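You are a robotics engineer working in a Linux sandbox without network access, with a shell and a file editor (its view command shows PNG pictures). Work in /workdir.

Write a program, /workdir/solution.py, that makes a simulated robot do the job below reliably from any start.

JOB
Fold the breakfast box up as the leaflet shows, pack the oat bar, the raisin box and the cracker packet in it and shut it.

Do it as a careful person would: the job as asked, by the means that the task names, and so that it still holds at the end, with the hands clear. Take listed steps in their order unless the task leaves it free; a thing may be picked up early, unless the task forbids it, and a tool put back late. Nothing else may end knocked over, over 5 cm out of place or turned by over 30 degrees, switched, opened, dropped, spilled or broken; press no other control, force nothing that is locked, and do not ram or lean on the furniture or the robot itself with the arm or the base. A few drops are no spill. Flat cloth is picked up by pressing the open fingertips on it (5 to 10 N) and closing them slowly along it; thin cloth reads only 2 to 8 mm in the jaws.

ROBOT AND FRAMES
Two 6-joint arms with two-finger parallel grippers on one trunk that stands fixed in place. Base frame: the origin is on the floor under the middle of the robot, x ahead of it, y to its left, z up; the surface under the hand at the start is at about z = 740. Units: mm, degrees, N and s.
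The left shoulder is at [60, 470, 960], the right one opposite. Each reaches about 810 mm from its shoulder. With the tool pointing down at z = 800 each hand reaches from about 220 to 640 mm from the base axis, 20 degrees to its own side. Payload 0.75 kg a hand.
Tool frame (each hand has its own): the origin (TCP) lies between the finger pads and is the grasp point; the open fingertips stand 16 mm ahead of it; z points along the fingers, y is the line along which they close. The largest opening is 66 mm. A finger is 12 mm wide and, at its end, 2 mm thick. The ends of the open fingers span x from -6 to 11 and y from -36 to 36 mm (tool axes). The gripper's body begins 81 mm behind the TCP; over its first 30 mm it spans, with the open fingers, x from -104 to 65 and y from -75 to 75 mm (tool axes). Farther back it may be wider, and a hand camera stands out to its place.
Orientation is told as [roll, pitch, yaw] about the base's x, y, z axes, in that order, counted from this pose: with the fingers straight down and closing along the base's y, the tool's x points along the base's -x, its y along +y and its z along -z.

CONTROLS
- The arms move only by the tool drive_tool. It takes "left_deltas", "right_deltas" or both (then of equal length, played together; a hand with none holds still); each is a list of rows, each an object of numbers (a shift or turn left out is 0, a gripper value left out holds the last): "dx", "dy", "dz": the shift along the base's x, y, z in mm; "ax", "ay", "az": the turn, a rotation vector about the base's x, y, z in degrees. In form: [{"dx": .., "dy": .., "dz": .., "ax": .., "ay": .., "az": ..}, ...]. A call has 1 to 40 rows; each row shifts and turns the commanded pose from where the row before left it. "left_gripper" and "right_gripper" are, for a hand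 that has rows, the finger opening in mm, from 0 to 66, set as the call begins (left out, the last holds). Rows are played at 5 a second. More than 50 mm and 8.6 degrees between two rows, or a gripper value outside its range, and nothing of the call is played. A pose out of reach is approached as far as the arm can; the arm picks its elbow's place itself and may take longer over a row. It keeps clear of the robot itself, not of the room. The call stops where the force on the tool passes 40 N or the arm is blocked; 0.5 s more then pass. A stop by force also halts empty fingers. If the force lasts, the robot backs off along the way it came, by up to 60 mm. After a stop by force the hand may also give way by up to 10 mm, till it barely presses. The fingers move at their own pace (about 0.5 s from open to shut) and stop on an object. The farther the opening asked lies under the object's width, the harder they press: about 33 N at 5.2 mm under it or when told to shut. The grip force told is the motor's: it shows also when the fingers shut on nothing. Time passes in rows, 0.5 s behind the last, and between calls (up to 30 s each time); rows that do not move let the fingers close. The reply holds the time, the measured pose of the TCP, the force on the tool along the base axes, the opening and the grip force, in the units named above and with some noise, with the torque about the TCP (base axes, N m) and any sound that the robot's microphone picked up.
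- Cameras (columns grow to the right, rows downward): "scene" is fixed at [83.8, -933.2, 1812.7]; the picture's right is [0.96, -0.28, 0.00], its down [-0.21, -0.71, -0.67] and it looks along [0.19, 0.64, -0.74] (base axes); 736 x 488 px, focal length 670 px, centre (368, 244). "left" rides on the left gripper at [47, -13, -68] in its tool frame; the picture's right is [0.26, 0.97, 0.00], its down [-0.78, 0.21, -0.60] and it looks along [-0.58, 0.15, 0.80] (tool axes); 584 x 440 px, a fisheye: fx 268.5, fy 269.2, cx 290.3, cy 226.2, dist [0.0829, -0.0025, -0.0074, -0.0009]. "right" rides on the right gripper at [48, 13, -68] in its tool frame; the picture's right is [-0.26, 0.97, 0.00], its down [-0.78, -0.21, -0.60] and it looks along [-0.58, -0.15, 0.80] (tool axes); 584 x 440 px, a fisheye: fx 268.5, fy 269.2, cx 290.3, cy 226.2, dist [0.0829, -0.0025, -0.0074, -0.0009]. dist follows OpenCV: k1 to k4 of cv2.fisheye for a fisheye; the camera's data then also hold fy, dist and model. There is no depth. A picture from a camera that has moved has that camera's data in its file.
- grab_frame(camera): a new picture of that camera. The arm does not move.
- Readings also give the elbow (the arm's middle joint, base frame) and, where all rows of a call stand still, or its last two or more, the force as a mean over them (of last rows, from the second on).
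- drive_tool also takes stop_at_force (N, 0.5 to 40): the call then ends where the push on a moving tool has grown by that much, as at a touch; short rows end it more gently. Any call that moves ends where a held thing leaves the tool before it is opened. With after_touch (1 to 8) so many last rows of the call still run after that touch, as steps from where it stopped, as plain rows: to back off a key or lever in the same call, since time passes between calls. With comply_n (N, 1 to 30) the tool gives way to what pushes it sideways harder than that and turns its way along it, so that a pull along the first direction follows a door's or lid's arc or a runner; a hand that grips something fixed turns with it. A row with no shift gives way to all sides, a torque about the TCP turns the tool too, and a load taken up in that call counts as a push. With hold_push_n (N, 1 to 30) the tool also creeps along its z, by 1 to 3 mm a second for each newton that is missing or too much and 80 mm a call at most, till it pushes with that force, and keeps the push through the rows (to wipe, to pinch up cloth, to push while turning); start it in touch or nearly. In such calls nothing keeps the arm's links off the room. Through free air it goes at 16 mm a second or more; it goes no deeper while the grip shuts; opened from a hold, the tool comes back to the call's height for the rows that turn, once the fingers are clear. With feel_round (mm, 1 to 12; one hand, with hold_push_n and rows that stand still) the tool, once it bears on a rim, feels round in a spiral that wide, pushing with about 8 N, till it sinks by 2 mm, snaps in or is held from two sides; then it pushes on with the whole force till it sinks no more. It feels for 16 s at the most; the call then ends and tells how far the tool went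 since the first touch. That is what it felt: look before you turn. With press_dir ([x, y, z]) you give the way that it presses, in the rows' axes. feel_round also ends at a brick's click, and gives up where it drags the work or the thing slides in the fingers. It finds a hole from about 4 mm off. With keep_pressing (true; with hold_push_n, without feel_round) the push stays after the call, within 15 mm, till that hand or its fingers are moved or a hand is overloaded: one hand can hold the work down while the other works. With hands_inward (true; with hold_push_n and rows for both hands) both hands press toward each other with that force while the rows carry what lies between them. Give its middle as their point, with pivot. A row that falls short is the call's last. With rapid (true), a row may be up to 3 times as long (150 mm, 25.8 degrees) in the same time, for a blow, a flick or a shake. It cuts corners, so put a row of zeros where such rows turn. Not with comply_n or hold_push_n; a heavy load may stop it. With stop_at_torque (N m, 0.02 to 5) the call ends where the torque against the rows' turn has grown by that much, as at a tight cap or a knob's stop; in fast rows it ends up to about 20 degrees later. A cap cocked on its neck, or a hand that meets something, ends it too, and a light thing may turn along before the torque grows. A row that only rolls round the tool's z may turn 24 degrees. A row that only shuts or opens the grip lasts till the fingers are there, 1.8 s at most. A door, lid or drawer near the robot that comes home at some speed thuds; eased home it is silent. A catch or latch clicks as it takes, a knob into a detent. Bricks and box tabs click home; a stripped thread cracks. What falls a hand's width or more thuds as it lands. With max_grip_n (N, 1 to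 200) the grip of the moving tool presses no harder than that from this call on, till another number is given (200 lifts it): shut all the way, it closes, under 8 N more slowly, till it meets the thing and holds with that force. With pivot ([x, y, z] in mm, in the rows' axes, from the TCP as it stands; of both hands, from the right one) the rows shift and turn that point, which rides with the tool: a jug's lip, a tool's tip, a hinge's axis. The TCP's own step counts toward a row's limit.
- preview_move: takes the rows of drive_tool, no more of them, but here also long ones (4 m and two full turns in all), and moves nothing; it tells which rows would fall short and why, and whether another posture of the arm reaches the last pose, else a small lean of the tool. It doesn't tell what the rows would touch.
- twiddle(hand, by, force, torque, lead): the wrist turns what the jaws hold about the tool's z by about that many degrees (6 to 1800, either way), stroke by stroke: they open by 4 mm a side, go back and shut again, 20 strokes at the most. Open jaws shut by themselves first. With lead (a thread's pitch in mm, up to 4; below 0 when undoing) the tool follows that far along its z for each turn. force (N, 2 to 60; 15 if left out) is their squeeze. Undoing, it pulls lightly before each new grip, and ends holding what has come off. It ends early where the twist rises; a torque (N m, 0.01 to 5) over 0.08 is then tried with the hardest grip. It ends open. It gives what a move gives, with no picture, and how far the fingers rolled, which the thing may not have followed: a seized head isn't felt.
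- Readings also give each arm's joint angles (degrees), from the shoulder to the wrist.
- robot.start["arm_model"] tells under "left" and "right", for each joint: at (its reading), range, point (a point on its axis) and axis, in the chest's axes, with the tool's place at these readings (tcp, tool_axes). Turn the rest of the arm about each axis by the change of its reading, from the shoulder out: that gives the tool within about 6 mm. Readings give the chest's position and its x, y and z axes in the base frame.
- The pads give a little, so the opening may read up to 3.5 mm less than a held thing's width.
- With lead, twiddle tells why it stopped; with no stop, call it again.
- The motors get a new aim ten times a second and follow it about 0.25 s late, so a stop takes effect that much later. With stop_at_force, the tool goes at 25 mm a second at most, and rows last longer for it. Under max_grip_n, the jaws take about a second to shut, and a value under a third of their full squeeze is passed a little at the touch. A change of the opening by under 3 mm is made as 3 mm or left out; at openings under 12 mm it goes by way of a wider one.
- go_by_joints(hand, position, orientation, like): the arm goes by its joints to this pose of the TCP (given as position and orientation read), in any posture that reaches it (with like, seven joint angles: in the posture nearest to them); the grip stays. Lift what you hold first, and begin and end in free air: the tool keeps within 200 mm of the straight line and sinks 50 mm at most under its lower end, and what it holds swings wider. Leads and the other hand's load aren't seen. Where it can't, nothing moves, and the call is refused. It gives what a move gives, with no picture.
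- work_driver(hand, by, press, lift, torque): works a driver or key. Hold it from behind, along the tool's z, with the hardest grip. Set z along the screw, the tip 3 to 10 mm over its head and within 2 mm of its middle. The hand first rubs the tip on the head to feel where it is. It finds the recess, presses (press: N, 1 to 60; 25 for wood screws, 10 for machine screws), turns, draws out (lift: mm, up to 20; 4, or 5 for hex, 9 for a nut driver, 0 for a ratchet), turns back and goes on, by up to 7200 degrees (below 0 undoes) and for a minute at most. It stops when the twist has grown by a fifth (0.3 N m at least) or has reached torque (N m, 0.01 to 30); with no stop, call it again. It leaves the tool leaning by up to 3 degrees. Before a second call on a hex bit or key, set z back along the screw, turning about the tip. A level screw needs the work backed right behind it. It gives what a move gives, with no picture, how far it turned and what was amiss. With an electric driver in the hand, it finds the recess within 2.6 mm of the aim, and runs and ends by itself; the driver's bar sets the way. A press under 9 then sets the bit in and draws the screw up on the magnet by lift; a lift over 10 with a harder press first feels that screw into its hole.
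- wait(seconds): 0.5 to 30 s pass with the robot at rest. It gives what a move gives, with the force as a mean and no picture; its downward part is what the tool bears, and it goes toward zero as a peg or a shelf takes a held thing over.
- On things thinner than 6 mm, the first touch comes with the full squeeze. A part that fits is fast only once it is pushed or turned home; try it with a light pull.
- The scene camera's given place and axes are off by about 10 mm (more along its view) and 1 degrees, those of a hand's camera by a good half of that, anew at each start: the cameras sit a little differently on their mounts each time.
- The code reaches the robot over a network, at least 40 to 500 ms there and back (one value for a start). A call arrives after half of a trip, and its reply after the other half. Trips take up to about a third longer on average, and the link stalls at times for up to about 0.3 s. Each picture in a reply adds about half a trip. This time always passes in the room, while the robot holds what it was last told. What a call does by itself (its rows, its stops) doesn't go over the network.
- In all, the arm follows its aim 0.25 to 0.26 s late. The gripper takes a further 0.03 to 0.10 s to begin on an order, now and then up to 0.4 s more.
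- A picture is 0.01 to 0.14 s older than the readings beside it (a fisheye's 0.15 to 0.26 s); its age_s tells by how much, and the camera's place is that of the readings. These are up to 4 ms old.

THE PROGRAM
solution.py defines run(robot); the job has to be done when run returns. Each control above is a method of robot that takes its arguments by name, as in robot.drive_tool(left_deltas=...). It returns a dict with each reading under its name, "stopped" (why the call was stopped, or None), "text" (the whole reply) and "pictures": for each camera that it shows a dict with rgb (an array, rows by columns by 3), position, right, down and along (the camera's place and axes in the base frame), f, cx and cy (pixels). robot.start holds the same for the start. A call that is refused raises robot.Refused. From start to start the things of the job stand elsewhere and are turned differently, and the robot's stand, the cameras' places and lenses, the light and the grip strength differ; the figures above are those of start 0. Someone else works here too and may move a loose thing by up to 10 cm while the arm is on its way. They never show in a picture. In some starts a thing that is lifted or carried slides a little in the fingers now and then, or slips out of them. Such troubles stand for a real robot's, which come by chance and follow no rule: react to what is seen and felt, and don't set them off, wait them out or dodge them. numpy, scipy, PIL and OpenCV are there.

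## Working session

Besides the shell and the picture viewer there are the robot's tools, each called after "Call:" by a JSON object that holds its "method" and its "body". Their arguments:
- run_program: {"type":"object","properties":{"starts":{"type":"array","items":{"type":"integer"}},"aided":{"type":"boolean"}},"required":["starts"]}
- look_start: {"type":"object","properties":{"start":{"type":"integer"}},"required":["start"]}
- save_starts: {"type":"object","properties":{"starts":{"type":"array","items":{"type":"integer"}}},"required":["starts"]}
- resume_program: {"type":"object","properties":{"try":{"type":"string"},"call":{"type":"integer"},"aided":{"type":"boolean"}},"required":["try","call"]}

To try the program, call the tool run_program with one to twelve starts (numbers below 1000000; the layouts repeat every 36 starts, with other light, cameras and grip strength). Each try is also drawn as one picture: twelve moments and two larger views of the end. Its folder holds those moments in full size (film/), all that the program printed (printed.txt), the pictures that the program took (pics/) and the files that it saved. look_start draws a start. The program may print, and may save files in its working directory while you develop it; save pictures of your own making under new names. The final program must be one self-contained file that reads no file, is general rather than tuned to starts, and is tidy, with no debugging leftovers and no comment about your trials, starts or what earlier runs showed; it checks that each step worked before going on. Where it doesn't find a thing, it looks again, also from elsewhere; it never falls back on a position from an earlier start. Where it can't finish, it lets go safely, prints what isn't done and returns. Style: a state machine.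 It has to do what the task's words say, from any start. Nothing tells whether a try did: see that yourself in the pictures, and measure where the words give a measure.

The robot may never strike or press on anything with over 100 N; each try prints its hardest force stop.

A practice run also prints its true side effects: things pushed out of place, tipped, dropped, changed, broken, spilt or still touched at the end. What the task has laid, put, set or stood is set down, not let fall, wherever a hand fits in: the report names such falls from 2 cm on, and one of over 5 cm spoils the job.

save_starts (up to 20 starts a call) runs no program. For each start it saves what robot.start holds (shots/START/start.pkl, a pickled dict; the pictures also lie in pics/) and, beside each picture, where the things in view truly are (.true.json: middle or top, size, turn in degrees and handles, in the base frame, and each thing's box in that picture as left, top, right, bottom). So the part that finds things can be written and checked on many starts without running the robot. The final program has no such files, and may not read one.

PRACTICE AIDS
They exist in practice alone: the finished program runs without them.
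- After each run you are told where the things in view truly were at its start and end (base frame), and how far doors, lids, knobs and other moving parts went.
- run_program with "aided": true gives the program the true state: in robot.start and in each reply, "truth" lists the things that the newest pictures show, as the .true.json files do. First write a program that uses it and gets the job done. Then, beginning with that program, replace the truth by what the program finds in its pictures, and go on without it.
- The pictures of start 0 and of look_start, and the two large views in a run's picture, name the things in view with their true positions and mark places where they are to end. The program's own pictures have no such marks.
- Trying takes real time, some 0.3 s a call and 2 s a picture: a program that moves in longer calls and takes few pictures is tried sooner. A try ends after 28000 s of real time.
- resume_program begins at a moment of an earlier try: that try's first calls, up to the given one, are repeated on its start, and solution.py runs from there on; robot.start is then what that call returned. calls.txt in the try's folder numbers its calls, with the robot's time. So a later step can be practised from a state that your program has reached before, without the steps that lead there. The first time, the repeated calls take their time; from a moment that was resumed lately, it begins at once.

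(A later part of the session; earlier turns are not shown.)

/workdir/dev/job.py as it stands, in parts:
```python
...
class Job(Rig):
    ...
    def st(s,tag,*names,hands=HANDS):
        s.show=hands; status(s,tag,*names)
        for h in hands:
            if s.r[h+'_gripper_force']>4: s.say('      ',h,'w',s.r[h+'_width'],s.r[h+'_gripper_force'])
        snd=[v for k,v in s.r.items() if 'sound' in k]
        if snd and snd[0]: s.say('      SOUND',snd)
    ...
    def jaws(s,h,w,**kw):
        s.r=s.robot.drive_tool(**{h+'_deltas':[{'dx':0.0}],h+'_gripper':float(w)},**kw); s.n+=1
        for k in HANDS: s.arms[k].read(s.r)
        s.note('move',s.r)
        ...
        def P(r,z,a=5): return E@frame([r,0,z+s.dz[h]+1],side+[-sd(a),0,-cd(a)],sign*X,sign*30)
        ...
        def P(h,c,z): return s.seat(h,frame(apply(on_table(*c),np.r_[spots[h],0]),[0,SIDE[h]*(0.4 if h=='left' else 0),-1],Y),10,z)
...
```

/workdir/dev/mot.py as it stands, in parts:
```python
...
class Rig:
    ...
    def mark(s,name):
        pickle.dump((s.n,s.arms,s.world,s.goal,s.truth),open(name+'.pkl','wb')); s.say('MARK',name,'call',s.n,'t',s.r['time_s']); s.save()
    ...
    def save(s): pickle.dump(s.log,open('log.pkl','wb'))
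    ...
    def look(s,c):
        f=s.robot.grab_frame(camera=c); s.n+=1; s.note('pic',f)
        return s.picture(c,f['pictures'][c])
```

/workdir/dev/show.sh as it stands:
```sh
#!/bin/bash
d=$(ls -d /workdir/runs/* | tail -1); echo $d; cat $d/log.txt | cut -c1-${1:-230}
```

```bash
cd /workdir; cat dev/geo.py dev/mot.py dev/ex.py
```

```text
import numpy as np
import cv2
from scipy.spatial.transform import Rotation

TABLE = 740.0
CARD = 3.0
X, Y, Z = np.eye(3)
TOOL_DOWN = np.diag([-1.0, 1.0, -1.0])


# ---------------------------------------------------------------- geometry

def rot(axis, degrees):
    """Rotation matrix about an axis."""
    return cv2.Rodrigues(unit(axis) * np.radians(degrees))[0]


def expm(vector):
    """Rotation matrix of a rotation vector in degrees."""
    return cv2.Rodrigues(np.radians(np.asarray(vector, float)))[0]


def logm(matrix):
    """Rotation vector, in degrees, of a rotation matrix."""
    return Rotation.from_matrix(matrix).as_rotvec(degrees=True)


def unit(vector):
    vector = np.asarray(vector, float)
    return vector / np.linalg.norm(vector)


def pose(rotation=np.eye(3), position=(0, 0, 0)):
    matrix = np.eye(4)
    matrix[:3, :3] = rotation
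    matrix[:3, 3] = position
    return matrix


def inverse(matrix):
    return pose(matrix[:3, :3].T, -matrix[:3, :3].T @ matrix[:3, 3])


def apply(matrix, points):
    return np.asarray(points, float) @ matrix[:3, :3].T + matrix[:3, 3]


def twist(six):
    """Pose of a shift (mm) and a rotation vector (degrees)."""
    return pose(expm(six[3:]), six[:3])


def turn_about(point, axis, degrees):
    rotation = rot(axis, degrees)
    return pose(rotation, np.asarray(point, float) - rotation @ point)


def on_table(x, y, yaw):
    return pose(rot(Z, yaw), (x, y, TABLE))


def wrap(degrees, period=360.0):
    return (degrees + period / 2) % period - period / 2


# ---------------------------------------------------------------- arm

UPPER = np.array([60.0, 0.0, 300.0])
FOREARM = 300.0
HAND = 199.8
SIDE = {"left": -1.0, "right": 1.0}
JOINT_RANGE = np.array([[-175, 175], [-104, 70], [2, 178], [-175, 175], [-105, 126], [-175, 175]], float)


def shoulder(hand):
    return np.array([60.0, -470.0 * SIDE[hand], 960.0])


def arm_frames(hand, q):
    """Points and axes of the six joints, and the tool's pose."""
    s = SIDE[hand]
    r0 = rot(Z, s * q[0])
    r1 = r0 @ rot(Y, q[1])
    elbow = shoulder(hand) + r1 @ UPPER
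    r2 = r1 @ rot(Y, q[2])
    wrist = elbow + r2[:, 2] * FOREARM
    r3 = r2 @ rot(Z, s * q[3])
    r4 = r3 @ rot(Y, q[4])
    r5 = r4 @ rot(Z, s * q[5])
    points = np.array([shoulder(hand), shoulder(hand), elbow, wrist, wrist, wrist])
    axes = np.array([s * Z, r0[:, 1], r1[:, 1], s * r2[:, 2], r3[:, 1], s * r4[:, 2]])
    return points, axes, pose(r5, wrist + r5[:, 2] * HAND)


def forward(hand, q):
    return arm_frames(hand, q)[2]


def joints_for(hand, tool, near=None):
    """Joint angles that give a tool pose (elbow up), or None out of reach."""
    s = SIDE[hand]
    wrist = tool[:3, 3] - HAND * tool[:3, 2] - shoulder(hand)
    q0 = np.degrees(np.arctan2(wrist[1], wrist[0]))
    out, upper = np.hypot(wrist[0], wrist[1]), np.linalg.norm(UPPER)
    span = np.hypot(out, wrist[2])
    if span > upper + FOREARM - 0.5:
        return None
    bend = np.degrees(np.arccos((span ** 2 - upper ** 2 - FOREARM ** 2) / (2 * upper * FOREARM)))
    lift = np.degrees(np.arccos((span ** 2 + upper ** 2 - FOREARM ** 2) / (2 * upper * span)))
    offset = np.degrees(np.arctan2(UPPER[0], UPPER[2]))
    q1 = np.degrees(np.arctan2(out, wrist[2])) - lift - offset
    q2 = bend + offset
    m = (rot(Z, q0) @ rot(Y, q1 + q2)).T @ tool[:3, :3]
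    q4 = np.degrees(np.arccos(np.clip(m[2, 2], -1, 1)))
    q3 = np.degrees(np.arctan2(m[1, 2], m[0, 2]))
    q5 = np.degrees(np.arctan2(m[2, 1], -m[2, 0]))
    options = [np.array([s * q0, q1, q2, s * q3, q4, s * q5]),
               np.array([s * q0, q1, q2, wrap(s * q3 + 180), -q4, wrap(s * q5 + 180)])]
    if near is None:
        return options[0]
    for q in options:
        q[3:] = near[3:] + wrap(q[3:] - near[3:])
    return min(options, key=lambda q: np.abs(q - near).sum())


def joint_margin(q):
    if q is None:
        return -99.0
    return float(min((q - JOINT_RANGE[:, 0]).min(), (JOINT_RANGE[:, 1] - q).min()))


# ---------------------------------------------------------------- cameras

class Picture:
    """A picture with its lens and the camera pose that came with it."""

    def __init__(self, data):
        self.rgb = np.asarray(data["rgb"])
        axes = np.array([data["right"], data["down"], data["along"]], float).T
        self.told = pose(Rotation.from_matrix(axes).as_matrix(), data["position"])
        self.focal = np.array([data["f"], data.get("fy", data["f"])], float)
        self.centre = np.array([data["cx"], data["cy"]], float)
        self.dist = data["dist"] if data.get("model") == "fisheye" else None
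        self.size = np.array(self.rgb.shape[1::-1])
        smooth = cv2.GaussianBlur(self.rgb.astype(np.float32), (0, 0), 0.8)
        self.light = smooth.mean(2)
        self.brown = np.log((smooth[..., 0] + 8) / (smooth[..., 2] + 8))
        self.dark = 0.27 * np.percentile(self.light, 90)

    def project(self, points):
        """Pixels of points given in the camera's frame."""
        if self.dist is None:
            return points[..., :2] / np.maximum(points[..., 2:], 1.0) * self.focal + self.centre
        radius = np.hypot(points[..., 0], points[..., 1]) + 1e-9
        angle = np.minimum(np.arctan2(radius, points[..., 2]), 1.5)
        k, a2 = self.dist, angle ** 2
        bent = angle * (1 + a2 * (k[0] + a2 * (k[1] + a2 * (k[2] + a2 * k[3]))))
        return points[..., :2] * (bent / radius)[..., None] * self.focal + self.centre

    def rays(self, pixels):
        """Unit rays, in the camera's frame, through pixels."""
        flat = (np.asarray(pixels, float) - self.centre) / self.focal
        if self.dist is None:
            rays = np.concatenate([flat, np.ones_like(flat[..., :1])], -1)
            return rays / np.linalg.norm(rays, axis=-1, keepdims=True)
        bent = np.linalg.norm(flat, axis=-1) + 1e-9
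        angle, k = bent.copy(), self.dist
        for _ in range(8):
            a2 = angle ** 2
            angle = bent / (1 + a2 * (k[0] + a2 * (k[1] + a2 * (k[2] + a2 * k[3]))))
        return np.concatenate([flat * (np.sin(angle) / bent)[..., None], np.cos(angle)[..., None]], -1)

    def sample(self, image, pixels, outside=0.0):
        pixels = pixels.astype(np.float32)
        return cv2.remap(image, pixels[..., 0], pixels[..., 1], cv2.INTER_LINEAR,
                         borderMode=cv2.BORDER_CONSTANT, borderValue=outside)


# ---------------------------------------------------------------- the box
# Box frame: origin under the middle of the floor, y toward the front wall, z up.

def mirrored(half):
    return half + [(-x, y) for x, y in reversed(half)]


def box_panels():
    """name: (parent, point on the crease, crease axis, outline in the flat blank)."""
    panels = {
        "floor": (None, (0, 0), X, mirrored([(96.5, -101.6), (96.5, 101.6)])),
        "front": ("floor", (0, 101.6), X, mirrored([(96.5, 101.6), (96.5, 149.7)])),
        "top": ("front", (0, 149.7), X, mirrored([(93.5, 149.7), (93.5, 156.2)])),
        "inner": ("top", (0, 156.2), X, mirrored([(93.0, 156.2), (91.5, 201.5), (70, 201.5), (69, 203.8),
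                                                  (37, 203.8), (36, 201.5)])),
        "back": ("floor", (0, -101.6), -X, mirrored([(95.0, -149.7), (95.0, -101.6)])),
        "lid": ("back", (0, -149.7), -X, mirrored([(91.7, -343.2), (91.7, -149.7)])),
        "tuck": ("lid", (0, -343.2), -X, mirrored([(74.5, -383.0), (86.0, -343.2)])),
    }
    for tag, s in (("+", 1), ("-", -1)):
        def side(points):
            return [(s * x, y) for x, y in points][::s]
        panels["side" + tag] = ("floor", (s * 96.5, 0), -s * Y,
                                side([(96.5, -98.2), (144.8, -98.2), (144.8, 98.2), (96.5, 98.2)]))
        panels["fear" + tag] = ("side" + tag, (0, 98.2), X,
                                side([(99.0, 98.2), (143.3, 98.2), (143.3, 136), (133, 156.4), (99.0, 156.4)]))
        panels["bear" + tag] = ("side" + tag, (0, -98.2), -X,
                                side([(99.0, -155.5), (133, -155.5), (143.3, -133), (143.3, -98.2), (99.0, -98.2)]))
        panels["wing" + tag] = ("lid", (s * 91.7, 0), -s * Y,
                                side([(91.7, -337), (131.3, -322.5), (131.3, -201), (120, -180), (106, -163.5),
                                      (91.7, -157.5)]))
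    return panels


PANELS = box_panels()


def panel_poses(angles):
    """Pose of each panel: from the flat blank to the box frame."""
    poses = {}
    for name, (parent, point, axis, _) in PANELS.items():
        if parent is None:
            poses[name] = np.eye(4)
        elif angles.get(name, 0.0) == 0.0:
            poses[name] = poses[parent]
        else:
            poses[name] = poses[parent] @ turn_about(np.r_[point, CARD / 2], axis, angles[name])
    return poses
from est import *
import pickle,time
KEYS=("dx","dy","dz","ax","ay","az")
def tool_pose(r,h):
    return pose(Rotation.from_euler("xyz",r[h+"_orientation"],degrees=True).as_matrix()@TOOL_DOWN,r[h+"_position"])
def rpy(p,r=0,pi=0,y=0):
    return pose(Rotation.from_euler("xyz",[r,pi,y],degrees=True).as_matrix()@TOOL_DOWN,p)
def gap(a,b):
    return np.r_[b[:3,3]-a[:3,3],logm(b[:3,:3]@a[:3,:3].T)]
def between(a,b,step=40.,turn=7.):
    d=gap(a,b)
    n=max(1,int(np.ceil(max(np.linalg.norm(d[:3])/step,np.linalg.norm(d[3:])/turn))))
    return [pose(expm(d[3:]*k/n)@a[:3,:3],a[:3,3]+d[:3]*k/n) for k in range(1,n+1)]
STIFFNESS=np.array([200,290,230,60,100,60])*1000*np.radians(1)**2
class Unreachable(Exception): pass

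class Arm:
    """Keeps one arm's command, and learns how far sag and friction leave the arm behind it."""
    def __init__(self,hand,reply):
        self.hand=hand
        self.q=np.delete(reply[hand+"_joint angles"],2)
        self.read(reply)
        self.command=tool_pose(reply,hand)
        self.aim=self.q.copy()
        self.slip=np.zeros(6); self.push=np.zeros(3)
        self.lag=np.r_[np.zeros(6),-0.8,-0.5,0.08,0.8,0.55,0.2,0.25,0.2]
        self.cov=np.diag(np.square([3,3,4,.7,.7,.7,.4,.4,.05,.25,.2,.08,.08,.08]))
        self.lag[:6]=-np.linalg.solve(self.terms(self.q,self.slip)[:,:6],self.terms(self.q,self.slip)@self.lag)
    def read(self,reply):
        told=np.delete(reply[self.hand+"_joint angles"],2)
        q=joints_for(self.hand,tool_pose(reply,self.hand),told)
        self.q=q if q is not None and abs(q-told).max()<0.6 else told
        self.width=reply[self.hand+"_width"]
        self.force=np.array(reply[self.hand+"_wrist_force"])
    def jacobian(self,q):
        points,axes,tool=arm_frames(self.hand,q)
        return np.hstack([np.radians(np.cross(axes,tool[:3,3]-points)),axes]).T,tool
    def terms(self,q,slip):
        jac,tool=self.jacobian(q)
        fixed=np.eye(6); fixed[3:,3:]=tool[:3,:3]
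        return np.hstack([fixed,(jac*weight_torques(self.hand,q))[:,1:3],jac*slip])
    def command_for(self,q):
        self.slip=np.clip(self.slip+(q-self.aim)/0.2,-1,1)
        self.aim=q
        jac,tool=self.jacobian(q)
        lead=self.terms(q,self.slip)@self.lag+jac@(jac[:3].T@self.push/STIFFNESS)
        return pose(expm(lead[3:])@tool[:3,:3],tool[:3,3]+lead[:3])
    def learn(self):
        terms=self.terms(self.q,self.slip); jac,tool=self.jacobian(self.q)
        noise=jac@np.diag(np.square(0.06+0.35*self.lag[8:]*(2-abs(self.slip))))@jac.T+np.diag([.3]*3+[.01]*3)
        gain=self.cov@terms.T@np.linalg.inv(terms@self.cov@terms.T+noise)
        self.lag=self.lag+gain@(gap(tool,self.command)-terms@self.lag)
        self.cov=self.cov-gain@terms@self.cov+np.diag([.05]*3+[.002]*3+[0]*8)

class Rig:
    def __init__(s,robot,state=None):
        s.robot=robot; s.r=robot.start; s.log=[]; s.n=0
        s.arms={h:Arm(h,s.r) for h in HANDS}; s.world=World()
        s.f=open('log.txt','w'); s.truth={}
        s.goal={h:s.at(h) for h in HANDS}
        if state: s.n,s.arms,s.world,s.goal,s.truth=pickle.load(open(state,'rb'))
        s.note('start',s.r)
    def mark(s,name):
        pickle.dump((s.n,s.arms,s.world,s.goal,s.truth),open(name+'.pkl','wb')); s.say('MARK',name,'call',s.n,'t',s.r['time_s']); s.save()
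    def say(s,*a):
        with np.printoptions(precision=1,suppress=True,linewidth=200): print(*a,file=s.f,flush=True)
    def note(s,kind,r,**kw):
        for t in r.get('truth',[]): s.truth[t['name']]=dict(t,n=s.n)
        s.log.append(dict(kind=kind,n=s.n,x=s.world.x.copy(),cov=s.world.cov.copy(),q={h:s.arms[h].q for h in HANDS},goal=dict(s.goal),r={k:v for k,v in r.items() if k not in('text',)},**kw))
    def save(s): pickle.dump(s.log,open('log.pkl','wb'))
    def at(s,h): return s.world.tool(h,s.arms[h].q)
    def play(s,paths,grip={},rest=0,free=False,push={},**kw):
        n=max(len(p) for p in paths.values())
        joints={}
        for h,p in paths.items():
            q=s.arms[h].aim; joints[h]=[]
            for T in list(p)+[p[-1]]*(n+rest-len(p)):
                q=s.world.readings_for(h,T,q)
                if joint_margin(q)<0: raise Unreachable((h,T.round(2),q))
                joints[h].append(q)
        rows={h:[] for h in paths}
        before={h:s.arms[h].push for h in push}
        for k in range(n+rest):
            for h in push: s.arms[h].push=before[h]+(np.asarray(push[h],float)-before[h])*min(1,(k+1)/n)
            goals={h:s.arms[h].command_for(joints[h][k]) for h in paths}
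            steps={h:gap(s.arms[h].command,goals[h]) for h in paths}
            parts=max(int(max(np.linalg.norm(d[:3])/49.5,np.linalg.norm(d[3:])/8.5))+1 for d in steps.values())
            for h in paths:
                rows[h]+=[dict(zip(KEYS,map(float,steps[h]/parts)))]*parts
                s.arms[h].command=goals[h]
        s.goal.update({h:p[-1] for h,p in paths.items()})
        total=len(next(iter(rows.values())))
        for a in range(0,total,40):
            args=dict(kw)
            for h in paths:
                args[h+'_deltas']=rows[h][a:a+40]
                if h in grip: args[h+'_gripper']=float(grip[h])
            s.r=s.robot.drive_tool(**args); s.n+=1
            for h in HANDS: s.arms[h].read(s.r)
            s.note('move',s.r)
            if s.r['stopped']:
                s.say('STOP',s.r['stopped'])
                for h in paths:
                    A=s.arms[h]; A.aim=A.q.copy(); A.slip*=0; A.command=A.command_for(A.q); s.goal[h]=s.at(h)
                    A.cov[:6,:6]+=np.diag([25]*3+[1]*3)
                return False
        if free:
            for h in paths: s.arms[h].learn()
        return True
    def go(s,goals,grip={},rest=0,step=40.,turn=7.,**kw):
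        paths={}
        for h,Ts in goals.items():
            paths[h]=[]; a=s.goal[h]
            for T in (Ts if isinstance(Ts,list) else [Ts]): paths[h]+=between(a,T,step,turn); a=T
        return s.play(paths,grip,rest,**kw)
    def picture(s,c,data):
        p=Picture(data); p.name=c
        if c!='scene': p.joints=s.arms[c].q
        return p
    def look(s,c):
        f=s.robot.grab_frame(camera=c); s.n+=1; s.note('pic',f)
        return s.picture(c,f['pictures'][c])
from mot import *
TN={'side+':'left side','side-':'right side','fear+':'left front ear','fear-':'right front ear','bear+':'left back ear','bear-':'right back ear','front':'front wall','top':'wall top','inner':'inner wall','back':'back wall','lid':'lid','wing+':'left lid wing','wing-':'right lid wing','tuck':'lid flap'}
def frame(point,ahead,closing,tip_y=0.):
    """tool pose with z along ahead, y near closing, the tip (at tool y = tip_y) on point"""
    z=unit(ahead); y=unit(np.asarray(closing,float)-np.dot(closing,z)*z); R=np.column_stack([np.cross(y,z),y,z])
    return pose(R,np.asarray(point,float)-R@(TIP+Y*tip_y))
def status(g,tag,*names):
    t=g.truth; b=t.get('breakfast box',{})
    B=g.world.box()
    out=[tag,g.n,'box','%d,%d,%d'%(*b['centre'][:2],b['yaw']-180)+('' if not b['tilt'] else ' tilt%d'%b['tilt'])]
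    for n in names:
        e=t.get('breakfast box '+TN[n]); out+=[n,None if e is None else (e['now'] if e['n']==g.n else '(%s)'%e['now'])]
    for h in HANDS:
        if h in getattr(g,'show',HANDS): out+=[h[0],'tip',apply(inverse(B)@g.at(h),TIP),'err',B[:3,:3].T@gap(g.goal[h],g.at(h))[:3],'F',(B[:3,:3].T@g.arms[h].force).round().astype(int)]
    g.say(*out)
def sd(a): return np.sin(np.radians(a))
def cd(a): return np.cos(np.radians(a))
def firm(g,h,tries=3,tol=1.5,gain=0.8,limit=22):
    """raise the push till the hand is at its goal"""
    A=g.arms[h]
    for k in range(tries):
        e=gap(g.at(h),g.goal[h])[:3]
        if np.linalg.norm(e)<tol: break
        J=A.jacobian(A.q)[0][:3]; C=(J/STIFFNESS)@J.T
        F=A.push+gain*np.linalg.solve(C+0.25*np.eye(3),e)
        F*=min(1,limit/np.linalg.norm(F))
        g.go({h:g.goal[h]},push={h:F})
def truebox_now(g,B0,c0=(335,-22),y0=175):
    b=g.truth['breakfast box']; return on_table(B0[0,3]+b['centre'][0]-c0[0],B0[1,3]+b['centre'][1]-c0[1],np.degrees(np.arctan2(B0[1,0],B0[0,0]))+b['yaw']-y0)
def ang(g,n): return g.truth['breakfast box '+TN[n]]['now']
```

```bash
cd /workdir; cat dev/est.py dev/vis.py dev/util.py; cat dev/sh.sh dev/lg.py
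```

```text
from vis import *

HANDS = ("left", "right")
HINGES = NAMES[1:]
TIP = np.array([3.3, 0.0, 15.5])
MOUNT = {"left": pose(Rotation.from_matrix([[0.256, -0.776, -0.577], [0.967, 0.206, 0.152], [0.0, -0.597, 0.802]]).as_matrix(), (47.3, -11.8, -68.3)),
         "right": pose(Rotation.from_matrix([[-0.257, -0.776, -0.577], [0.966, -0.206, -0.154], [0.0, -0.597, 0.802]]).as_matrix(), (47.3, 11.8, -68.3))}


def weight_torques(hand, q):
    """Rough gravity torques at shoulder and elbow, about 1 in a usual posture."""
    points, axes, tool = arm_frames(hand, q)
    masses = ((points[1] + points[2]) / 2, (points[2] + points[3]) / 2, points[3] + 90 * tool[:3, 2])
    levers = [sum(axes[j] @ np.cross(m - points[j], -Z) for m in masses[j - 1:]) for j in (1, 2)]
    return np.array([0, levers[0] / 900, levers[1] / 400, 0, 0, 0])


class World:
    """Gaussian estimate of the arms' and cameras' errors, the box's place and its crease angles."""

    ARM_SPREAD = [4, 4, 4, 0.4, 0.4, 0.4] + [1.5, 1, 1, 4, 3, 3] + [0.4, 0.4] + [5, 5, 5, 0.7, 0.7, 0.7]
    ARM = {"left": slice(0, 20), "right": slice(20, 40)}
    SCENE, BOX, ANGLES = slice(40, 46), slice(46, 49), slice(49, 49 + len(HINGES))

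    def __init__(self):
        spread = self.ARM_SPREAD * 2 + [12, 12, 18, 1.1, 1.1, 1.1] + [40, 40, 4] + [0.05] * len(HINGES)
        self.x = np.zeros(len(spread))
        self.cov = np.diag(np.square(spread, dtype=float))

    def box(self, x=None):
        return on_table(*(self.x if x is None else x)[self.BOX])

    def angles(self, x=None):
        return dict(zip(HINGES, (self.x if x is None else x)[self.ANGLES]))

    def arm_error(self, hand, q, x):
        e = x[self.ARM[hand]]
        base = pose(position=shoulder(hand)) @ twist(e[:6]) @ pose(position=-shoulder(hand))
        return base, e[6:12] + np.r_[0, e[12:14], 0, 0, 0] * weight_torques(hand, q)

    def tool(self, hand, q, x=None):
        """True pose of the tool at these joint readings."""
        base, offsets = self.arm_error(hand, q, self.x if x is None else x)
        return base @ forward(hand, q + offsets)

    def readings_for(self, hand, tool, near):
        """Joint readings at which the tool truly has this pose."""
        base, offsets = self.arm_error(hand, near, self.x)
        q = joints_for(hand, inverse(base) @ tool, near + offsets)
        return None if q is None else q - self.arm_error(hand, q, self.x)[1]

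    def mount(self, hand, x=None):
        return MOUNT[hand] @ twist((self.x if x is None else x)[self.ARM[hand]][14:])

    def camera(self, picture, x=None):
        x = self.x if x is None else x
        if picture.name == "scene":
            return picture.told @ twist(x[self.SCENE])
        return self.tool(picture.name, picture.joints, x) @ self.mount(picture.name, x)

    def loosen(self, shift=0.0, turn=0.0, **angles):
        """Add doubt to the box's place; set creases to (expected angle, spread)."""
        self.cov[self.BOX, self.BOX] += np.diag(np.square([shift, shift, turn]))
        for name, (value, spread) in angles.items():
            i = self.ANGLES.start + HINGES.index(name)
            self.x[i] = value
            self.cov[i, :] = self.cov[:, i] = 0
            self.cov[i, i] = spread ** 2

    def update(self, pictures, reaches=(12, 8, 5, 3, 3)):
        """Fit the box's outline in the pictures; returns the share and number of edge points that agree."""
        count = len(self.x)
        jitter = np.tile([0.5, 0.5, 0.5, 0.12, 0.12, 0.12], len(pictures))
        prior = np.zeros((count + len(jitter),) * 2)
        prior[:count, :count] = np.linalg.inv(self.cov)
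        prior[count:, count:] = np.diag(jitter ** -2.0)
        start = np.r_[self.x, 0 * jitter]
        x = start.copy()

        def view(k, v):
            return inverse(self.box(v)) @ self.camera(pictures[k], v) @ twist(v[count + 6 * k:count + 6 * k + 6])

        for reach in reaches:
            now, slopes = [], []
            for k, picture in enumerate(pictures):
                camera, angles = view(k, x), self.angles(x)
                edges = find_edges(picture, camera, angles, reach)
                errors = edge_errors(picture, camera, angles, edges)
                slope = np.zeros((len(errors), len(x)))
                local = np.column_stack([(edge_errors(picture, camera @ twist(0.01 * e), angles, edges) - errors) / 0.01
                                         for e in np.eye(6)])
                own = self.SCENE if picture.name == "scene" else self.ARM[picture.name]
                for i in np.r_[own, self.BOX, count + 6 * k:count + 6 * k + 6]:
                    change = inverse(camera) @ view(k, x + 0.01 * np.eye(len(x))[i])
                    slope[:, i] = local @ np.r_[change[:3, 3], logm(change[:3, :3])] / 0.01
                for i, name in enumerate(HINGES, self.ANGLES.start):
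                    if self.cov[i, i] > 0.01:
                        moved = {**angles, name: angles[name] + 0.01}
                        slope[:, i] = (edge_errors(picture, camera, moved, edges) - errors) / 0.01
                now.append(errors)
                slopes.append(slope)
            now, slope = np.concatenate(now), np.concatenate(slopes)
            step, scale = np.zeros(len(x)), reach / 4
            for _ in range(6):
                weight = 1 / (1 + ((now + slope @ step) / scale) ** 2) / max(scale, 1.2) ** 2
                normal = slope.T @ (slope * weight[:, None]) + prior
                step = -np.linalg.solve(normal, slope.T @ (weight * now) + prior @ (x - start))
            x = x + step
        self.x, self.cov = x[:count], np.linalg.inv(normal)[:count, :count]
        good = int((np.abs(now + slope @ step) < 1.2).sum())
        return good / max(len(now), 1), good
from geo import *

NAMES = list(PANELS)


def inside(polygon, points, margin=0.0):
    """Which flat points lie inside a (nearly convex, anticlockwise) outline."""
    hull = HULLS[polygon]
    return ((points[..., None, :2] * hull[:, :2]).sum(-1) < hull[:, 2] + margin).all(-1)


def half_planes(outline):
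    corners = cv2.convexHull(np.array(outline, np.float32), clockwise=False)[:, 0].astype(float)
    along = np.roll(corners, -1, 0) - corners
    normals = np.stack([along[:, 1], -along[:, 0]], 1) / np.linalg.norm(along, axis=1)[:, None]
    return np.column_stack([normals, (normals * corners).sum(1)])


HULLS = {name: half_planes(panel[3]) for name, panel in PANELS.items()}


def rim_points(spacing=7.0):
    """Points round each panel: panel index, place in the blank, outward direction, neighbour."""
    rows = []
    for index, name in enumerate(NAMES):
        corners = np.array(PANELS[name][3], float)
        if cv2.contourArea(corners.astype(np.float32), True) < 0:
            corners = corners[::-1]
        for a, b in zip(corners, np.roll(corners, -1, 0)):
            length = np.linalg.norm(b - a)
            out = np.array([b[1] - a[1], a[0] - b[0]]) / length
            count = int((length - 3) / spacing + 0.5)
            for k in range(count):
                point = a + (b - a) * (1.5 + (length - 3) * (k + 0.5) / count) / length
                joined = [n for n in NAMES if n != name and inside(n, point + 0.6 * out)
                          and (PANELS[n][0] == name or PANELS[name][0] == n)]
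                rows.append([index, *point, *out, NAMES.index(joined[0]) if joined else -1])
    rows = np.array(rows)
    zeros = np.zeros(len(rows))
    return (rows[:, 0].astype(int), np.column_stack([rows[:, 1:3], zeros]),
            np.column_stack([rows[:, 3:5], zeros]), rows[:, 5].astype(int))


RIM_PANEL, RIM_POINT, RIM_OUT, RIM_NEXT = rim_points()


def stacked(angles):
    poses = panel_poses(angles)
    return np.array([poses[name] for name in NAMES])


def carry(poses, points):
    return np.einsum("nij,nj->ni", poses[:, :3, :3], points) + poses[:, :3, 3]


def first_hit(poses, eye, targets):
    """Where rays from the eye first meet card, as a share of the way to their targets, and on which panel."""
    share, which = np.full(len(targets), np.inf), np.full(len(targets), -1)
    for index, name in enumerate(NAMES):
        back = inverse(poses[index])
        start, ends = apply(back, eye), apply(back, targets)
        for face in (0.0, CARD):
            with np.errstate(divide="ignore", invalid="ignore"):
                s = (face - start[2]) / (ends[:, 2] - start[2])
                hit = (s > 0) & (s < share) & inside(name, start + s[:, None] * (ends - start))
            share[hit], which[hit] = s[hit], index
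    return share, which


def outline_seen(picture, camera, angles):
    """Visible rim points for a camera pose in the box frame: panel, point, pixel, outward normal, backdrop."""
    poses = stacked(angles)
    eye = camera[:3, 3]
    each = poses[RIM_PANEL]
    place = carry(each, RIM_POINT + Z * CARD / 2)
    out = np.einsum("nij,nj->ni", each[:, :3, :3], RIM_OUT)
    face = each[:, :3, 2]
    to_eye = eye - place
    distance = np.linalg.norm(to_eye, axis=1)
    top_near = (to_eye * face).sum(1) > 0
    cut_seen = (to_eye * out).sum(1) > 0
    points = RIM_POINT + np.outer(top_near != cut_seen, Z * CARD)
    place = carry(each, points)
    to_camera = inverse(camera)
    pixels = picture.project(apply(to_camera, place))
    along = picture.project(apply(to_camera, place + np.cross(face, out))) - pixels
    normals = np.stack([along[:, 1], -along[:, 0]], 1) / (np.linalg.norm(along, axis=1)[:, None] + 1e-9)
    middle = picture.project(apply(to_camera, carry(each, RIM_POINT - 3 * RIM_OUT + Z * CARD / 2)))
    normals *= np.sign(((pixels - middle) * normals).sum(1))[:, None]
    keep = (pixels > 6).all(1) & (pixels < picture.size - 6).all(1) & (apply(to_camera, place)[:, 2] > 20)
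    share, _ = first_hit(poses, eye, place)
    keep &= share > 1 - 4.0 / distance
    backdrop = np.full(len(place), -1)
    for offset in (5.0, 2.0):
        rays = picture.rays(pixels + offset * normals) @ camera[:3, :3].T
        share, which = first_hit(poses, eye, eye + rays * distance[:, None])
        backdrop = np.where(which >= 0, which, backdrop)
        keep &= (which < 0) | (share > 1 + 6.0 / distance)
    return RIM_PANEL[keep], points[keep], pixels[keep], normals[keep], backdrop[keep]


def find_edges(picture, camera, angles, reach):
    """Match the box's outline against the table: panel, point, found pixel, normal."""
    panel, points, pixels, normals, backdrop = outline_seen(picture, camera, angles)
    keep = backdrop < 0
    panel, points, pixels, normals = panel[keep], points[keep], pixels[keep], normals[keep]
    if not len(panel):
        return panel, points, pixels, normals
    steps = np.arange(-reach - 4, reach + 4.01, 0.5)
    line = pixels[:, None] + steps[None, :, None] * normals[:, None]
    brown = picture.sample(picture.brown, line)
    light = np.log(picture.sample(picture.light, line) + 4)
    lit = cv2.erode(light, np.ones((1, 17))) > np.log(picture.dark + 4)
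    kernel = np.array([[1, 1, 1, 1, 1, 0.5, 0, -0.5, -1, -1, -1, -1, -1]], np.float32) / 5.5
    fall = cv2.filter2D(brown, -1, kernel)
    rise = -cv2.filter2D(light, -1, kernel)
    score = np.where(lit & (fall > 0.08), fall + 0.3 * np.clip(rise, -0.2, 0.8), 0)
    score[:, :8] = score[:, -8:] = 0
    best = np.argmax(score * (1 - 0.4 * (steps / (reach + 4)) ** 2), 1).clip(1, len(steps) - 2)
    rows = np.arange(len(best))
    before, peak, after = score[rows, best - 1], score[rows, best], score[rows, best + 1]
    good = (peak > 0.15) & (before > 0) & (after > 0)
    shift = steps[best] + 0.5 * np.clip(0.5 * (before - after) / np.minimum(before - 2 * peak + after, -1e-4), -1, 1)
    return panel[good], points[good], (pixels + shift[:, None] * normals)[good], normals[good]


def edge_errors(picture, camera, angles, edges):
    panel, points, pixels, normals = edges
    seen = picture.project(apply(inverse(camera), carry(stacked(angles)[panel], points)))
    return ((seen - pixels) * normals).sum(1)


def solve(errors, x, sigma, scale, rounds=3):
    """Robust Gauss-Newton; x is pulled toward zero with the given spreads."""
    sigma = np.asarray(sigma, float)
    for _ in range(rounds):
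        now = errors(x)
        slope = np.column_stack([(errors(x + 0.01 * e) - now) / 0.01 for e in np.eye(len(x))])
        step = np.zeros(len(x))
        for _ in range(4):
            weight = 1 / (1 + ((now + slope @ step) / scale) ** 2) / max(scale, 1.5) ** 2
            normal = slope.T @ (slope * weight[:, None]) + np.diag(sigma ** -2.0)
            step = -np.linalg.solve(normal, slope.T @ (weight * now) + x / sigma ** 2)
        x = x + step
    return x, normal


def fit_camera(picture, camera, angles, sigma, reaches=(24, 16, 10, 6, 4, 3)):
    x = np.zeros(6)
    for reach in reaches:
        edges = find_edges(picture, camera @ twist(x), angles, reach)
        x, normal = solve(lambda v: edge_errors(picture, camera @ twist(v), angles, edges), x, sigma, reach / 4, 2)
    return camera @ twist(x), edges, edge_errors(picture, camera @ twist(x), angles, edges), normal


def blank_mask(yaw, cell, size):
    mask = np.zeros((size, size), np.uint8)
    for panel in PANELS.values():
        corners = (np.array(panel[3]) + (0, 90)) @ rot(Z, yaw)[:2, :2].T / cell + size // 2
        cv2.fillPoly(mask, [np.round(corners[:, ::-1] * 8).astype(np.int32)], 1, shift=3)
    return mask


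def search_blank(picture, camera, yaws, cell=6.0):
    """Coarse place of the flat blank on the table, and how well it fits."""
    xs, ys = np.arange(-300, 1000, cell), np.arange(-1000, 700, cell)
    grid = np.stack([*np.meshgrid(xs, ys, indexing="ij"), np.full((len(xs), len(ys)), TABLE)], -1)
    local = apply(inverse(camera), grid)
    pixels = picture.project(local)
    valid = (picture.sample(picture.light, pixels) > picture.dark) & (local[..., 2] > 0)
    brown = picture.sample(picture.brown, pixels)
    best = (-np.inf, None)
    work = valid & (abs(grid[..., 0] - 380) < 200) & (abs(grid[..., 1] + 100) < 500)
    low, high = np.percentile(brown[work], [20, 88])
    image = (np.clip((brown - (low + high) / 2) / (high - low) * 3, -1, 1) * valid).astype(np.float32)
    size = int(680 / cell) | 1
    for yaw in yaws:
        mask = blank_mask(yaw, cell, size)
        ring = cv2.dilate(mask, np.ones((9, 9))) - mask
        band = mask - cv2.erode(mask, np.ones((9, 9)))
        template = (0.25 * mask + band - 1.0 * ring.astype(float)).astype(np.float32)
        score = cv2.matchTemplate(image, template, cv2.TM_CCORR) / np.abs(template).sum()
        i, j = np.unravel_index(score.argmax(), score.shape)
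        if score[i, j] > best[0]:
            middle = np.array([xs[i + size // 2], ys[j + size // 2], 0]) + rot(Z, yaw) @ (0, 90, 0)
            best = (score[i, j], on_table(middle[0], middle[1], yaw))
    return best
import json,pickle,glob,sys
from vis import *
def loadpic(f):
    d=json.load(open(f[:-4]+'.json')); d['rgb']=cv2.imread(f)[...,::-1]
    return Picture(d)
def truth(i):
    T={}
    for c in ['scene','left','right']:
        for x in json.load(open(f'/workdir/shots/{i}/pics/000_{c}.true.json'))['things']: T[x['name']]=x
    return T
def lastrun(k=1): return sorted(glob.glob('/workdir/runs/*'))[-k]
def tile(ims,cols,out='/workdir/pics/m.png'):
    h=max(i.shape[0] for i in ims); w=max(i.shape[1] for i in ims)
    rows=(len(ims)+cols-1)//cols
    M=np.zeros((rows*h,cols*w,3),np.uint8)
    for k,im in enumerate(ims):
        M[k//cols*h:k//cols*h+im.shape[0],k%cols*w:k%cols*w+im.shape[1]]=im
    cv2.imwrite(out,M)
def draw(pic,cam,angles,edges=None,scale=1,flip=None):
    im=cv2.resize(pic.rgb[...,::-1].copy(),None,fx=scale,fy=scale,interpolation=cv2.INTER_CUBIC)
    if cam is not None:
        pn,pt,px,nm,bd=outline_seen(pic,cam,angles)
        for p,b in zip(px,bd): cv2.circle(im,tuple(((p+.5)*scale).astype(int)),1,(0,0,255) if b<0 else (255,0,255),-1)
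    if edges is not None:
        for p in edges[2]: cv2.circle(im,tuple(((p+.5)*scale).astype(int)),1,(0,255,0),-1)
    if flip or (flip is None and pic.dist is not None): im=im[::-1,::-1].copy()
    return im
def truebox(T):
    b=T['breakfast box']; a=[];
    # refine yaw from part centres
    ref={'front wall':(0,125.7),'back wall':(0,-125.7),'left side':(120.65,0),'right side':(-120.65,0),'inner wall':(0,180),'left back ear':(120.5,-125.3),'right back ear':(-120.5,-125.3),'left front ear':(120.5,127.3),'right front ear':(-120.5,127.3),'lid':(0,-246.4)}
    A=[(0,0)];B=[b['centre'][:2]]
    for k,v in ref.items():
        if 'breakfast box '+k in T: A.append(v);B.append(T['breakfast box '+k]['centre'][:2])
    A=np.array(A)@[1,1j];B=np.array(B)@[1,1j]
    z=((B-B.mean())*np.conj(A-A.mean())).sum(); z/=abs(z); c=B.mean()-z*A.mean()
    return on_table(c.real,c.imag,np.degrees(np.angle(z)))
def xyyaw(B): return np.array([B[0,3],B[1,3],np.degrees(np.arctan2(B[1,0],B[0,0]))])
np.set_printoptions(precision=1,suppress=True,linewidth=200)
#!/bin/bash
/workdir/dev/show.sh 260 | grep -v dragged | grep -v ' w 0.0' | grep -v '^start' | sed 's/box [-0-9,]* //' | sed -z 's/\n       \(left\|right\) w/ W/g' | sed 's/  */ /g; s/\[ /[/g; s/ \]/]/g'
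import sys; sys.path.insert(0,'/workdir/dev')
from job import *
from util import *
def load(run):
    return pickle.load(open(glob.glob('/workdir/runs/%03d*'%run)[0]+'/log.pkl','rb'))
def trace(run,h,a,b,*names):
    W=World()
    for e in load(run):
        if a<=e['n']<=b and e['kind']=='move':
            W.x=e['x']; B=W.box(); T=inverse(B)@W.tool(h,e['q'][h]); w=e['r'][h+'_width']; G=inverse(B)@e['goal'][h]
            t={x['name']:x for x in e['r'].get('truth',[])}
            print(e['n'],'w',w,e['r'][h+'_gripper_force'],'tips',apply(T,TIP-Y*w/2),apply(T,TIP+Y*w/2),'err',gap(G,T),'F',(B[:3,:3].T@e['r'][h+'_wrist_force']).round(),[t.get('breakfast box '+TN[n],{}).get('now') for n in names])
if __name__=='__main__': trace(int(sys.argv[1]),sys.argv[2],int(sys.argv[3]),int(sys.argv[4]),*sys.argv[5:])
```

```bash
cd /workdir; cat runs/033_start10/log.txt | cut -c1-250; ls runs/033_start10 runs/033_start10/pics runs/033_start10/film; ls start0 start0/pics
```

```text
up 173 box 376,-51,-3 front 82.6 top 2.2 inner 71.6 side+ 75.4 side- 83.6 fear+ 87.3 l tip [ 2.7 80.3 61.3] err [ 2.6  3.5 -2.1] F [-1  5  2]
MARK up call 173 t 337.1
w36 174 box 377,-51,-3 front 84.7 top 2.5 inner 77.9 side+ 76.5 side- 83.2 fear+ 88.1 l tip [ 3.6 90.5 54.2] err [3.5 2.3 0.4] F [2 0 3]
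w36 175 box 377,-51,-3 front 76.7 top 4.1 inner 90.9 side+ 77.4 side- 83.2 fear+ 85.9 l tip [ 2.9 98.  50.5] err [ 2.8 -0.2  1.9] F [ 0  1 -3]
w33 176 box 377,-51,-3 front 80.0 top 6.2 inner 107.9 side+ 84.8 side- 84.8 fear+ 88.1 l tip [ 3.  96.5 44.3] err [ 2.8 -0.9  4.3] F [-5  3  8]
w27 177 box 377,-51,-3 front 88.8 top 7.8 inner 134.8 side+ 89.4 side- 89.4 fear+ 89.5 l tip [ 2.9 94.7 33. ] err [2.8 0.2 0.8] F [-2  4  7]
w17 178 box 376,-50,-3 front 90.5 top 14.3 inner 137.8 side+ 89.7 side- 89.7 fear+ 89.9 l tip [ 0.8 92.5 30.3] err [ 0.7 -3.   4.1] F [-5  4 10]
w0 179 box 376,-50,-3 front 90.5 top 16.5 inner 137.7 side+ 89.8 side- 89.8 fear+ 89.9 l tip [ 0.8 92.9 30.2] err [ 0.6 -4.5  6.9] F [ 5 -5 14]
       left w 16.5 21.6
pinch 180 box 376,-50,-3 front 90.6 top 17.8 inner 137.2 side+ 89.9 side- 89.9 fear+ 90.0 l tip [ 1.  93.2 30.2] err [ 0.7 -4.2  7. ] F [-1  2 13]
       left w 16.1 20.9
MARK pinched call 180 t 347.8
push 181 box 376,-50,-3 front 90.6 top 22.2 inner 135.7 side+ 90.0 side- 90.0 fear+ 90.0 l tip [ 1.3 94.  29.5] err [ 1.1 -3.3 10.3] F [-2  5 29]
       left w 15.1 19.1
open 182 box 376,-50,-3 front 89.5 top 15.4 inner 133.6 side+ 90.0 side- 90.0 fear+ 89.6 l tip [-4.3 90.5 20.5] err [-4.3 -2.6 -2.8] F [-4  4  0]
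free 183 box 376,-50,-3 front 50.6 top 7.8 inner 79.2 side+ 88.4 side- 87.9 fear+ 85.9 l tip [-1.1 95.8 90.9] err [-1.   0.7 -0.4] F [ 1 -1 -4]
MARK front call 184 t 352.0
runs/033_start10:
calls.txt
film
film.png
front.pkl
log.pkl
log.txt
pics
pinched.pkl
printed.txt
solution.py
up.pkl

runs/033_start10/film:
00_330s.png
01_330s.png
02_331s.png
03_331s.png
04_331s.png
05_331s.png
06_349s.png
07_349s.png
08_349s.png
09_349s.png
10_353s.png
11_353s.png

runs/033_start10/pics:
211_scene.json
211_scene.png
226_left.json
226_left.png
start0:
pics

start0/pics:
000_left.json
000_left.png
000_right.json
000_right.png
000_scene.json
000_scene.png
```

View /workdir/runs/033_start10/film.png

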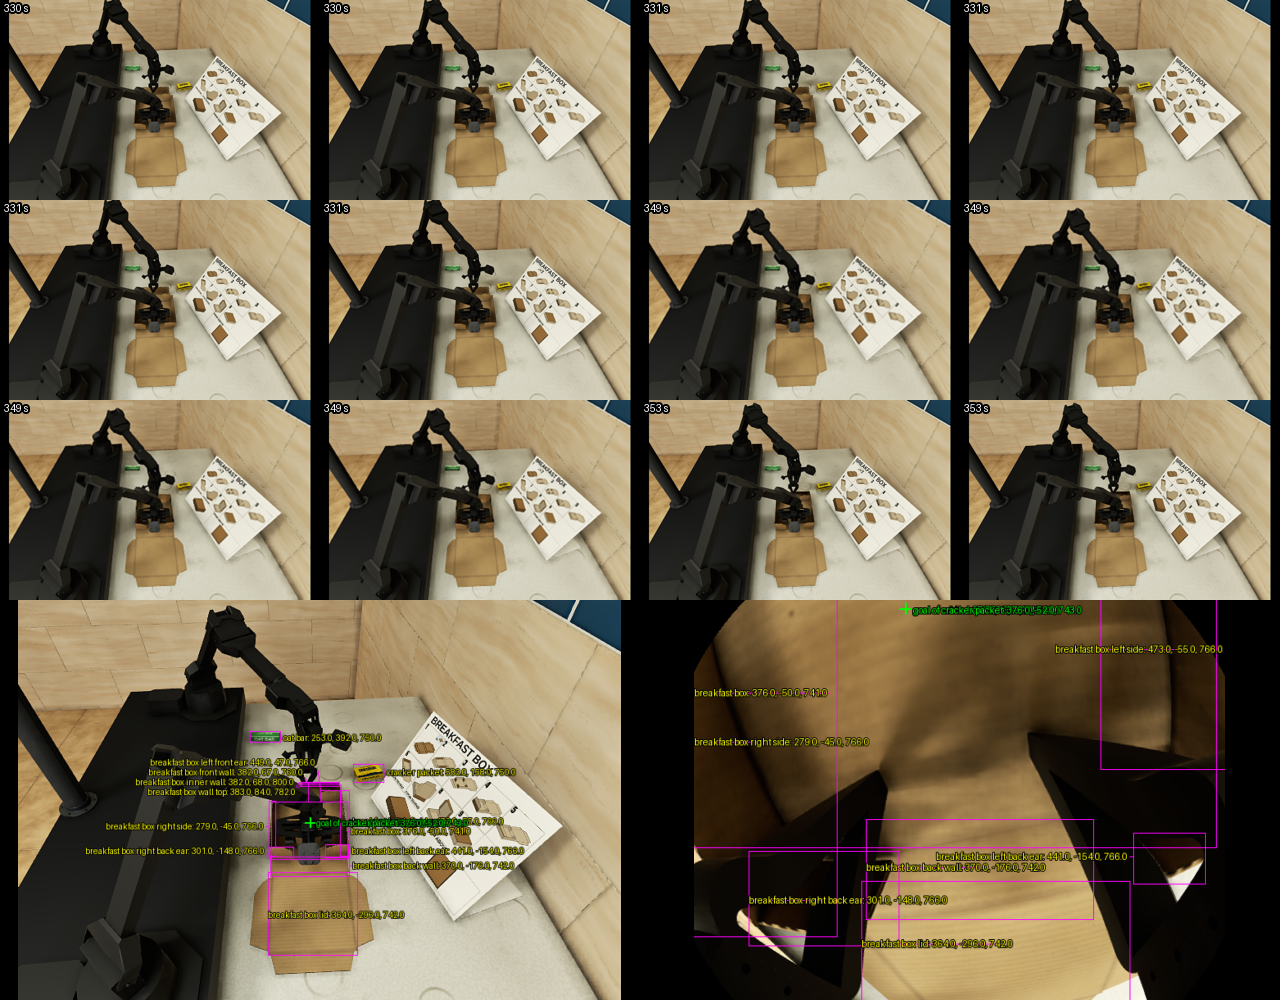

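View /workdir/runs/033_start10/pics/226_left.png

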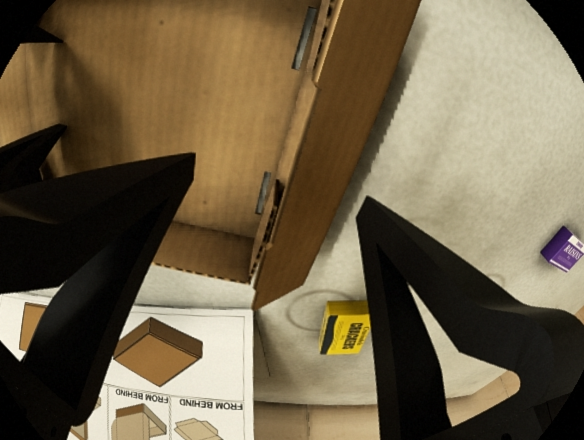

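```bash
cd /workdir; cat > solution.py <<'E'
import sys; sys.path.insert(0,'/workdir/dev')
from job import *
def run(robot):
    s=g=Job(robot,'/workdir/runs/033_start10/up.pkl'); g.dz={'left':1.3,'right':1.3}
    try:
        g.go({'left':g.goal['left']})
        h,o='left','right'; B=s.world.box(); N=('front','top','inner','side+','side-'); P=s.FP
        for v,z,a,w,f in ((102,41,40,38,0),(113,37,35,38,0),(113,33,20,35,4),(109,26,8,30,6),(105,19,0,25,8)):
            s.go({h:P(v,z,a,max(w,9),1)},grip={h:w},rest=1,step=4,turn=8,push={h:-f*Z}); s.st('w%d'%w,*N,hands=[h])
        s.mark('low')
        s.jaws(h,0); s.st('pinch',*N,hands=[h]); s.mark('pinched')
        for f,z in ((8,15),(14,12),(20,9)):
            s.go({h:[P(103,z,0,9,1)]},push={h:B[:3,:3]@[0,0,-f]},rest=2); s.st('push',*N,hands=[h])
        s.say(s.r['text'])
        s.go({h:[P(108,15,0,30,1)]},grip={h:30},push={h:0*Z},rest=2); s.st('open',*N,hands=[h])
        s.go({h:[P(125,22,0,60,1),P(125,90,0,60,1)]},grip={h:60}); s.st('free',*N,hands=[h])
        g.look('left'); g.mark('front')
    except (Unreachable,AssertionError) as e: g.say('FAIL',repr(e))
    g.save()
E
```

```text
(no output)
```

Call:
{"method": "resume_program", "body": {"try": "runs/033_start10", "call": 173, "aided": true}}

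```text
start 10: the program ran to its end; ended at 355 s after 13 calls; force stops 0; side effects: early box is still touched; picture: runs/034_start10/film.png
truly, at the start (base frame, mm): breakfast box middle [335.0, -22.0, 741.0], turned 175.0 degrees; oat bar middle [253.0, 392.0, 750.0], turned -6.0 degrees; breakfast box inside top [335.0, -24.0, 743.0], turned 175.0 degrees; raisin box middle [420.0, 389.0, 749.0], turned 81.0 degrees; cracker packet middle [583.0, 158.0, 750.0], turned 11.0 degrees; breakfast box right side middle [215.0, -12.0, 741.0], turned to 0.0 degrees (shut 90.0, open 0.0); breakfast box back wall middle [324.0, -148.0, 741.0], turned to -0.0 degrees (shut 90.0, open 0.0); breakfast box front wall middle [346.0, 103.0, 741.0], turned to -0.0 degrees (shut 90.0, open 0.0); breakfast box right back ear middle [204.0, -136.0, 741.0], turned to 0.0 degrees (shut 90.0, open 0.0); breakfast box right front ear middle [226.0, 115.0, 741.0], turned to -0.0 degrees (shut 90.0, open 0.0); breakfast box wall top middle [348.0, 130.0, 741.0], turned to -0.0 degrees (shut 90.0, open 0.0); breakfast box left side middle [455.0, -33.0, 741.0], turned to 0.0 degrees (shut 90.0, open 0.0); breakfast box inner wall middle [351.0, 157.0, 741.0], turned to 0.0 degrees (shut 90.0, open 0.0); breakfast box left back ear middle [444.0, -158.0, 741.0], turned to 0.0 degrees (shut 90.0, open 0.0); breakfast box left front ear middle [466.0, 94.0, 741.0], turned to -0.0 degrees (shut 90.0, open 0.0); breakfast box lid middle [313.0, -268.0, 741.0], turned to 0.0 degrees (shut 90.0, open 0.0)
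truly, at the end (base frame, mm): breakfast box middle [376.0, -51.0, 741.0], turned 177.0 degrees; oat bar middle [253.0, 392.0, 750.0], turned -6.0 degrees; breakfast box inside top [376.0, -52.0, 743.0], turned 177.0 degrees; raisin box middle [420.0, 389.0, 749.0], turned 81.0 degrees; cracker packet middle [583.0, 158.0, 750.0], turned 11.0 degrees; breakfast box inner wall middle [382.0, 61.0, 795.0], turned to 79.3 degrees (shut 90.0, open 0.0); breakfast box back wall middle [370.0, -176.0, 742.0], turned to 0.3 degrees (shut 90.0, open 0.0); breakfast box wall top middle [383.0, 82.0, 782.0], turned to 26.1 degrees (shut 90.0, open 0.0); breakfast box right back ear middle [301.0, -148.0, 766.0], turned to 83.4 degrees (shut 90.0, open 0.0); breakfast box left back ear middle [441.0, -154.0, 766.0], turned to 85.1 degrees (shut 90.0, open 0.0); breakfast box front wall middle [382.0, 66.0, 760.0], turned to 51.2 degrees (shut 90.0, open 0.0); breakfast box left front ear middle [449.0, 46.0, 766.0], turned to 86.1 degrees (shut 90.0, open 0.0); breakfast box right side middle [279.0, -46.0, 766.0], turned to 87.9 degrees (shut 90.0, open 0.0); breakfast box left side middle [473.0, -55.0, 766.0], turned to 88.4 degrees (shut 90.0, open 0.0); breakfast box lid middle [364.0, -296.0, 742.0], turned to -0.3 degrees (shut 90.0, open 0.0); breakfast box right lid wing middle [253.0, -294.0, 742.0], turned to 0.2 degrees (shut 90.0, open 0.0)
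truly, parts that move: breakfast box right side turns from 90 (shut) to 0 (open) degrees: 0 at the start, 0 to 90.7 on the way, 87.9 at the end; breakfast box back wall turns from 90 (shut) to 0 (open) degrees: -0 at the start, -0 to 0.3 on the way, 0.3 at the end; breakfast box front wall turns from 90 (shut) to 0 (open) degrees: -0 at the start, -0 to 90.7 on the way, 51.2 at the end; breakfast box right back ear turns from 90 (shut) to 0 (open) degrees: 0 at the start, 0 to 83.4 on the way, 83.4 at the end; breakfast box right front ear turns from 90 (shut) to 0 (open) degrees: -0 at the start, -0 to 90.1 on the way, 85.6 at the end; breakfast box wall top turns from 90 (shut) to 0 (open) degrees: -0 at the start, -0 to 57.8 on the way, 26.1 at the end; breakfast box left side turns from 90 (shut) to 0 (open) degrees: 0 at the start, 0 to 90.7 on the way, 88.4 at the end; breakfast box inner wall turns from 90 (shut) to 0 (open) degrees: 0 at the start, 0 to 138.8 on the way, 79.3 at the end
```

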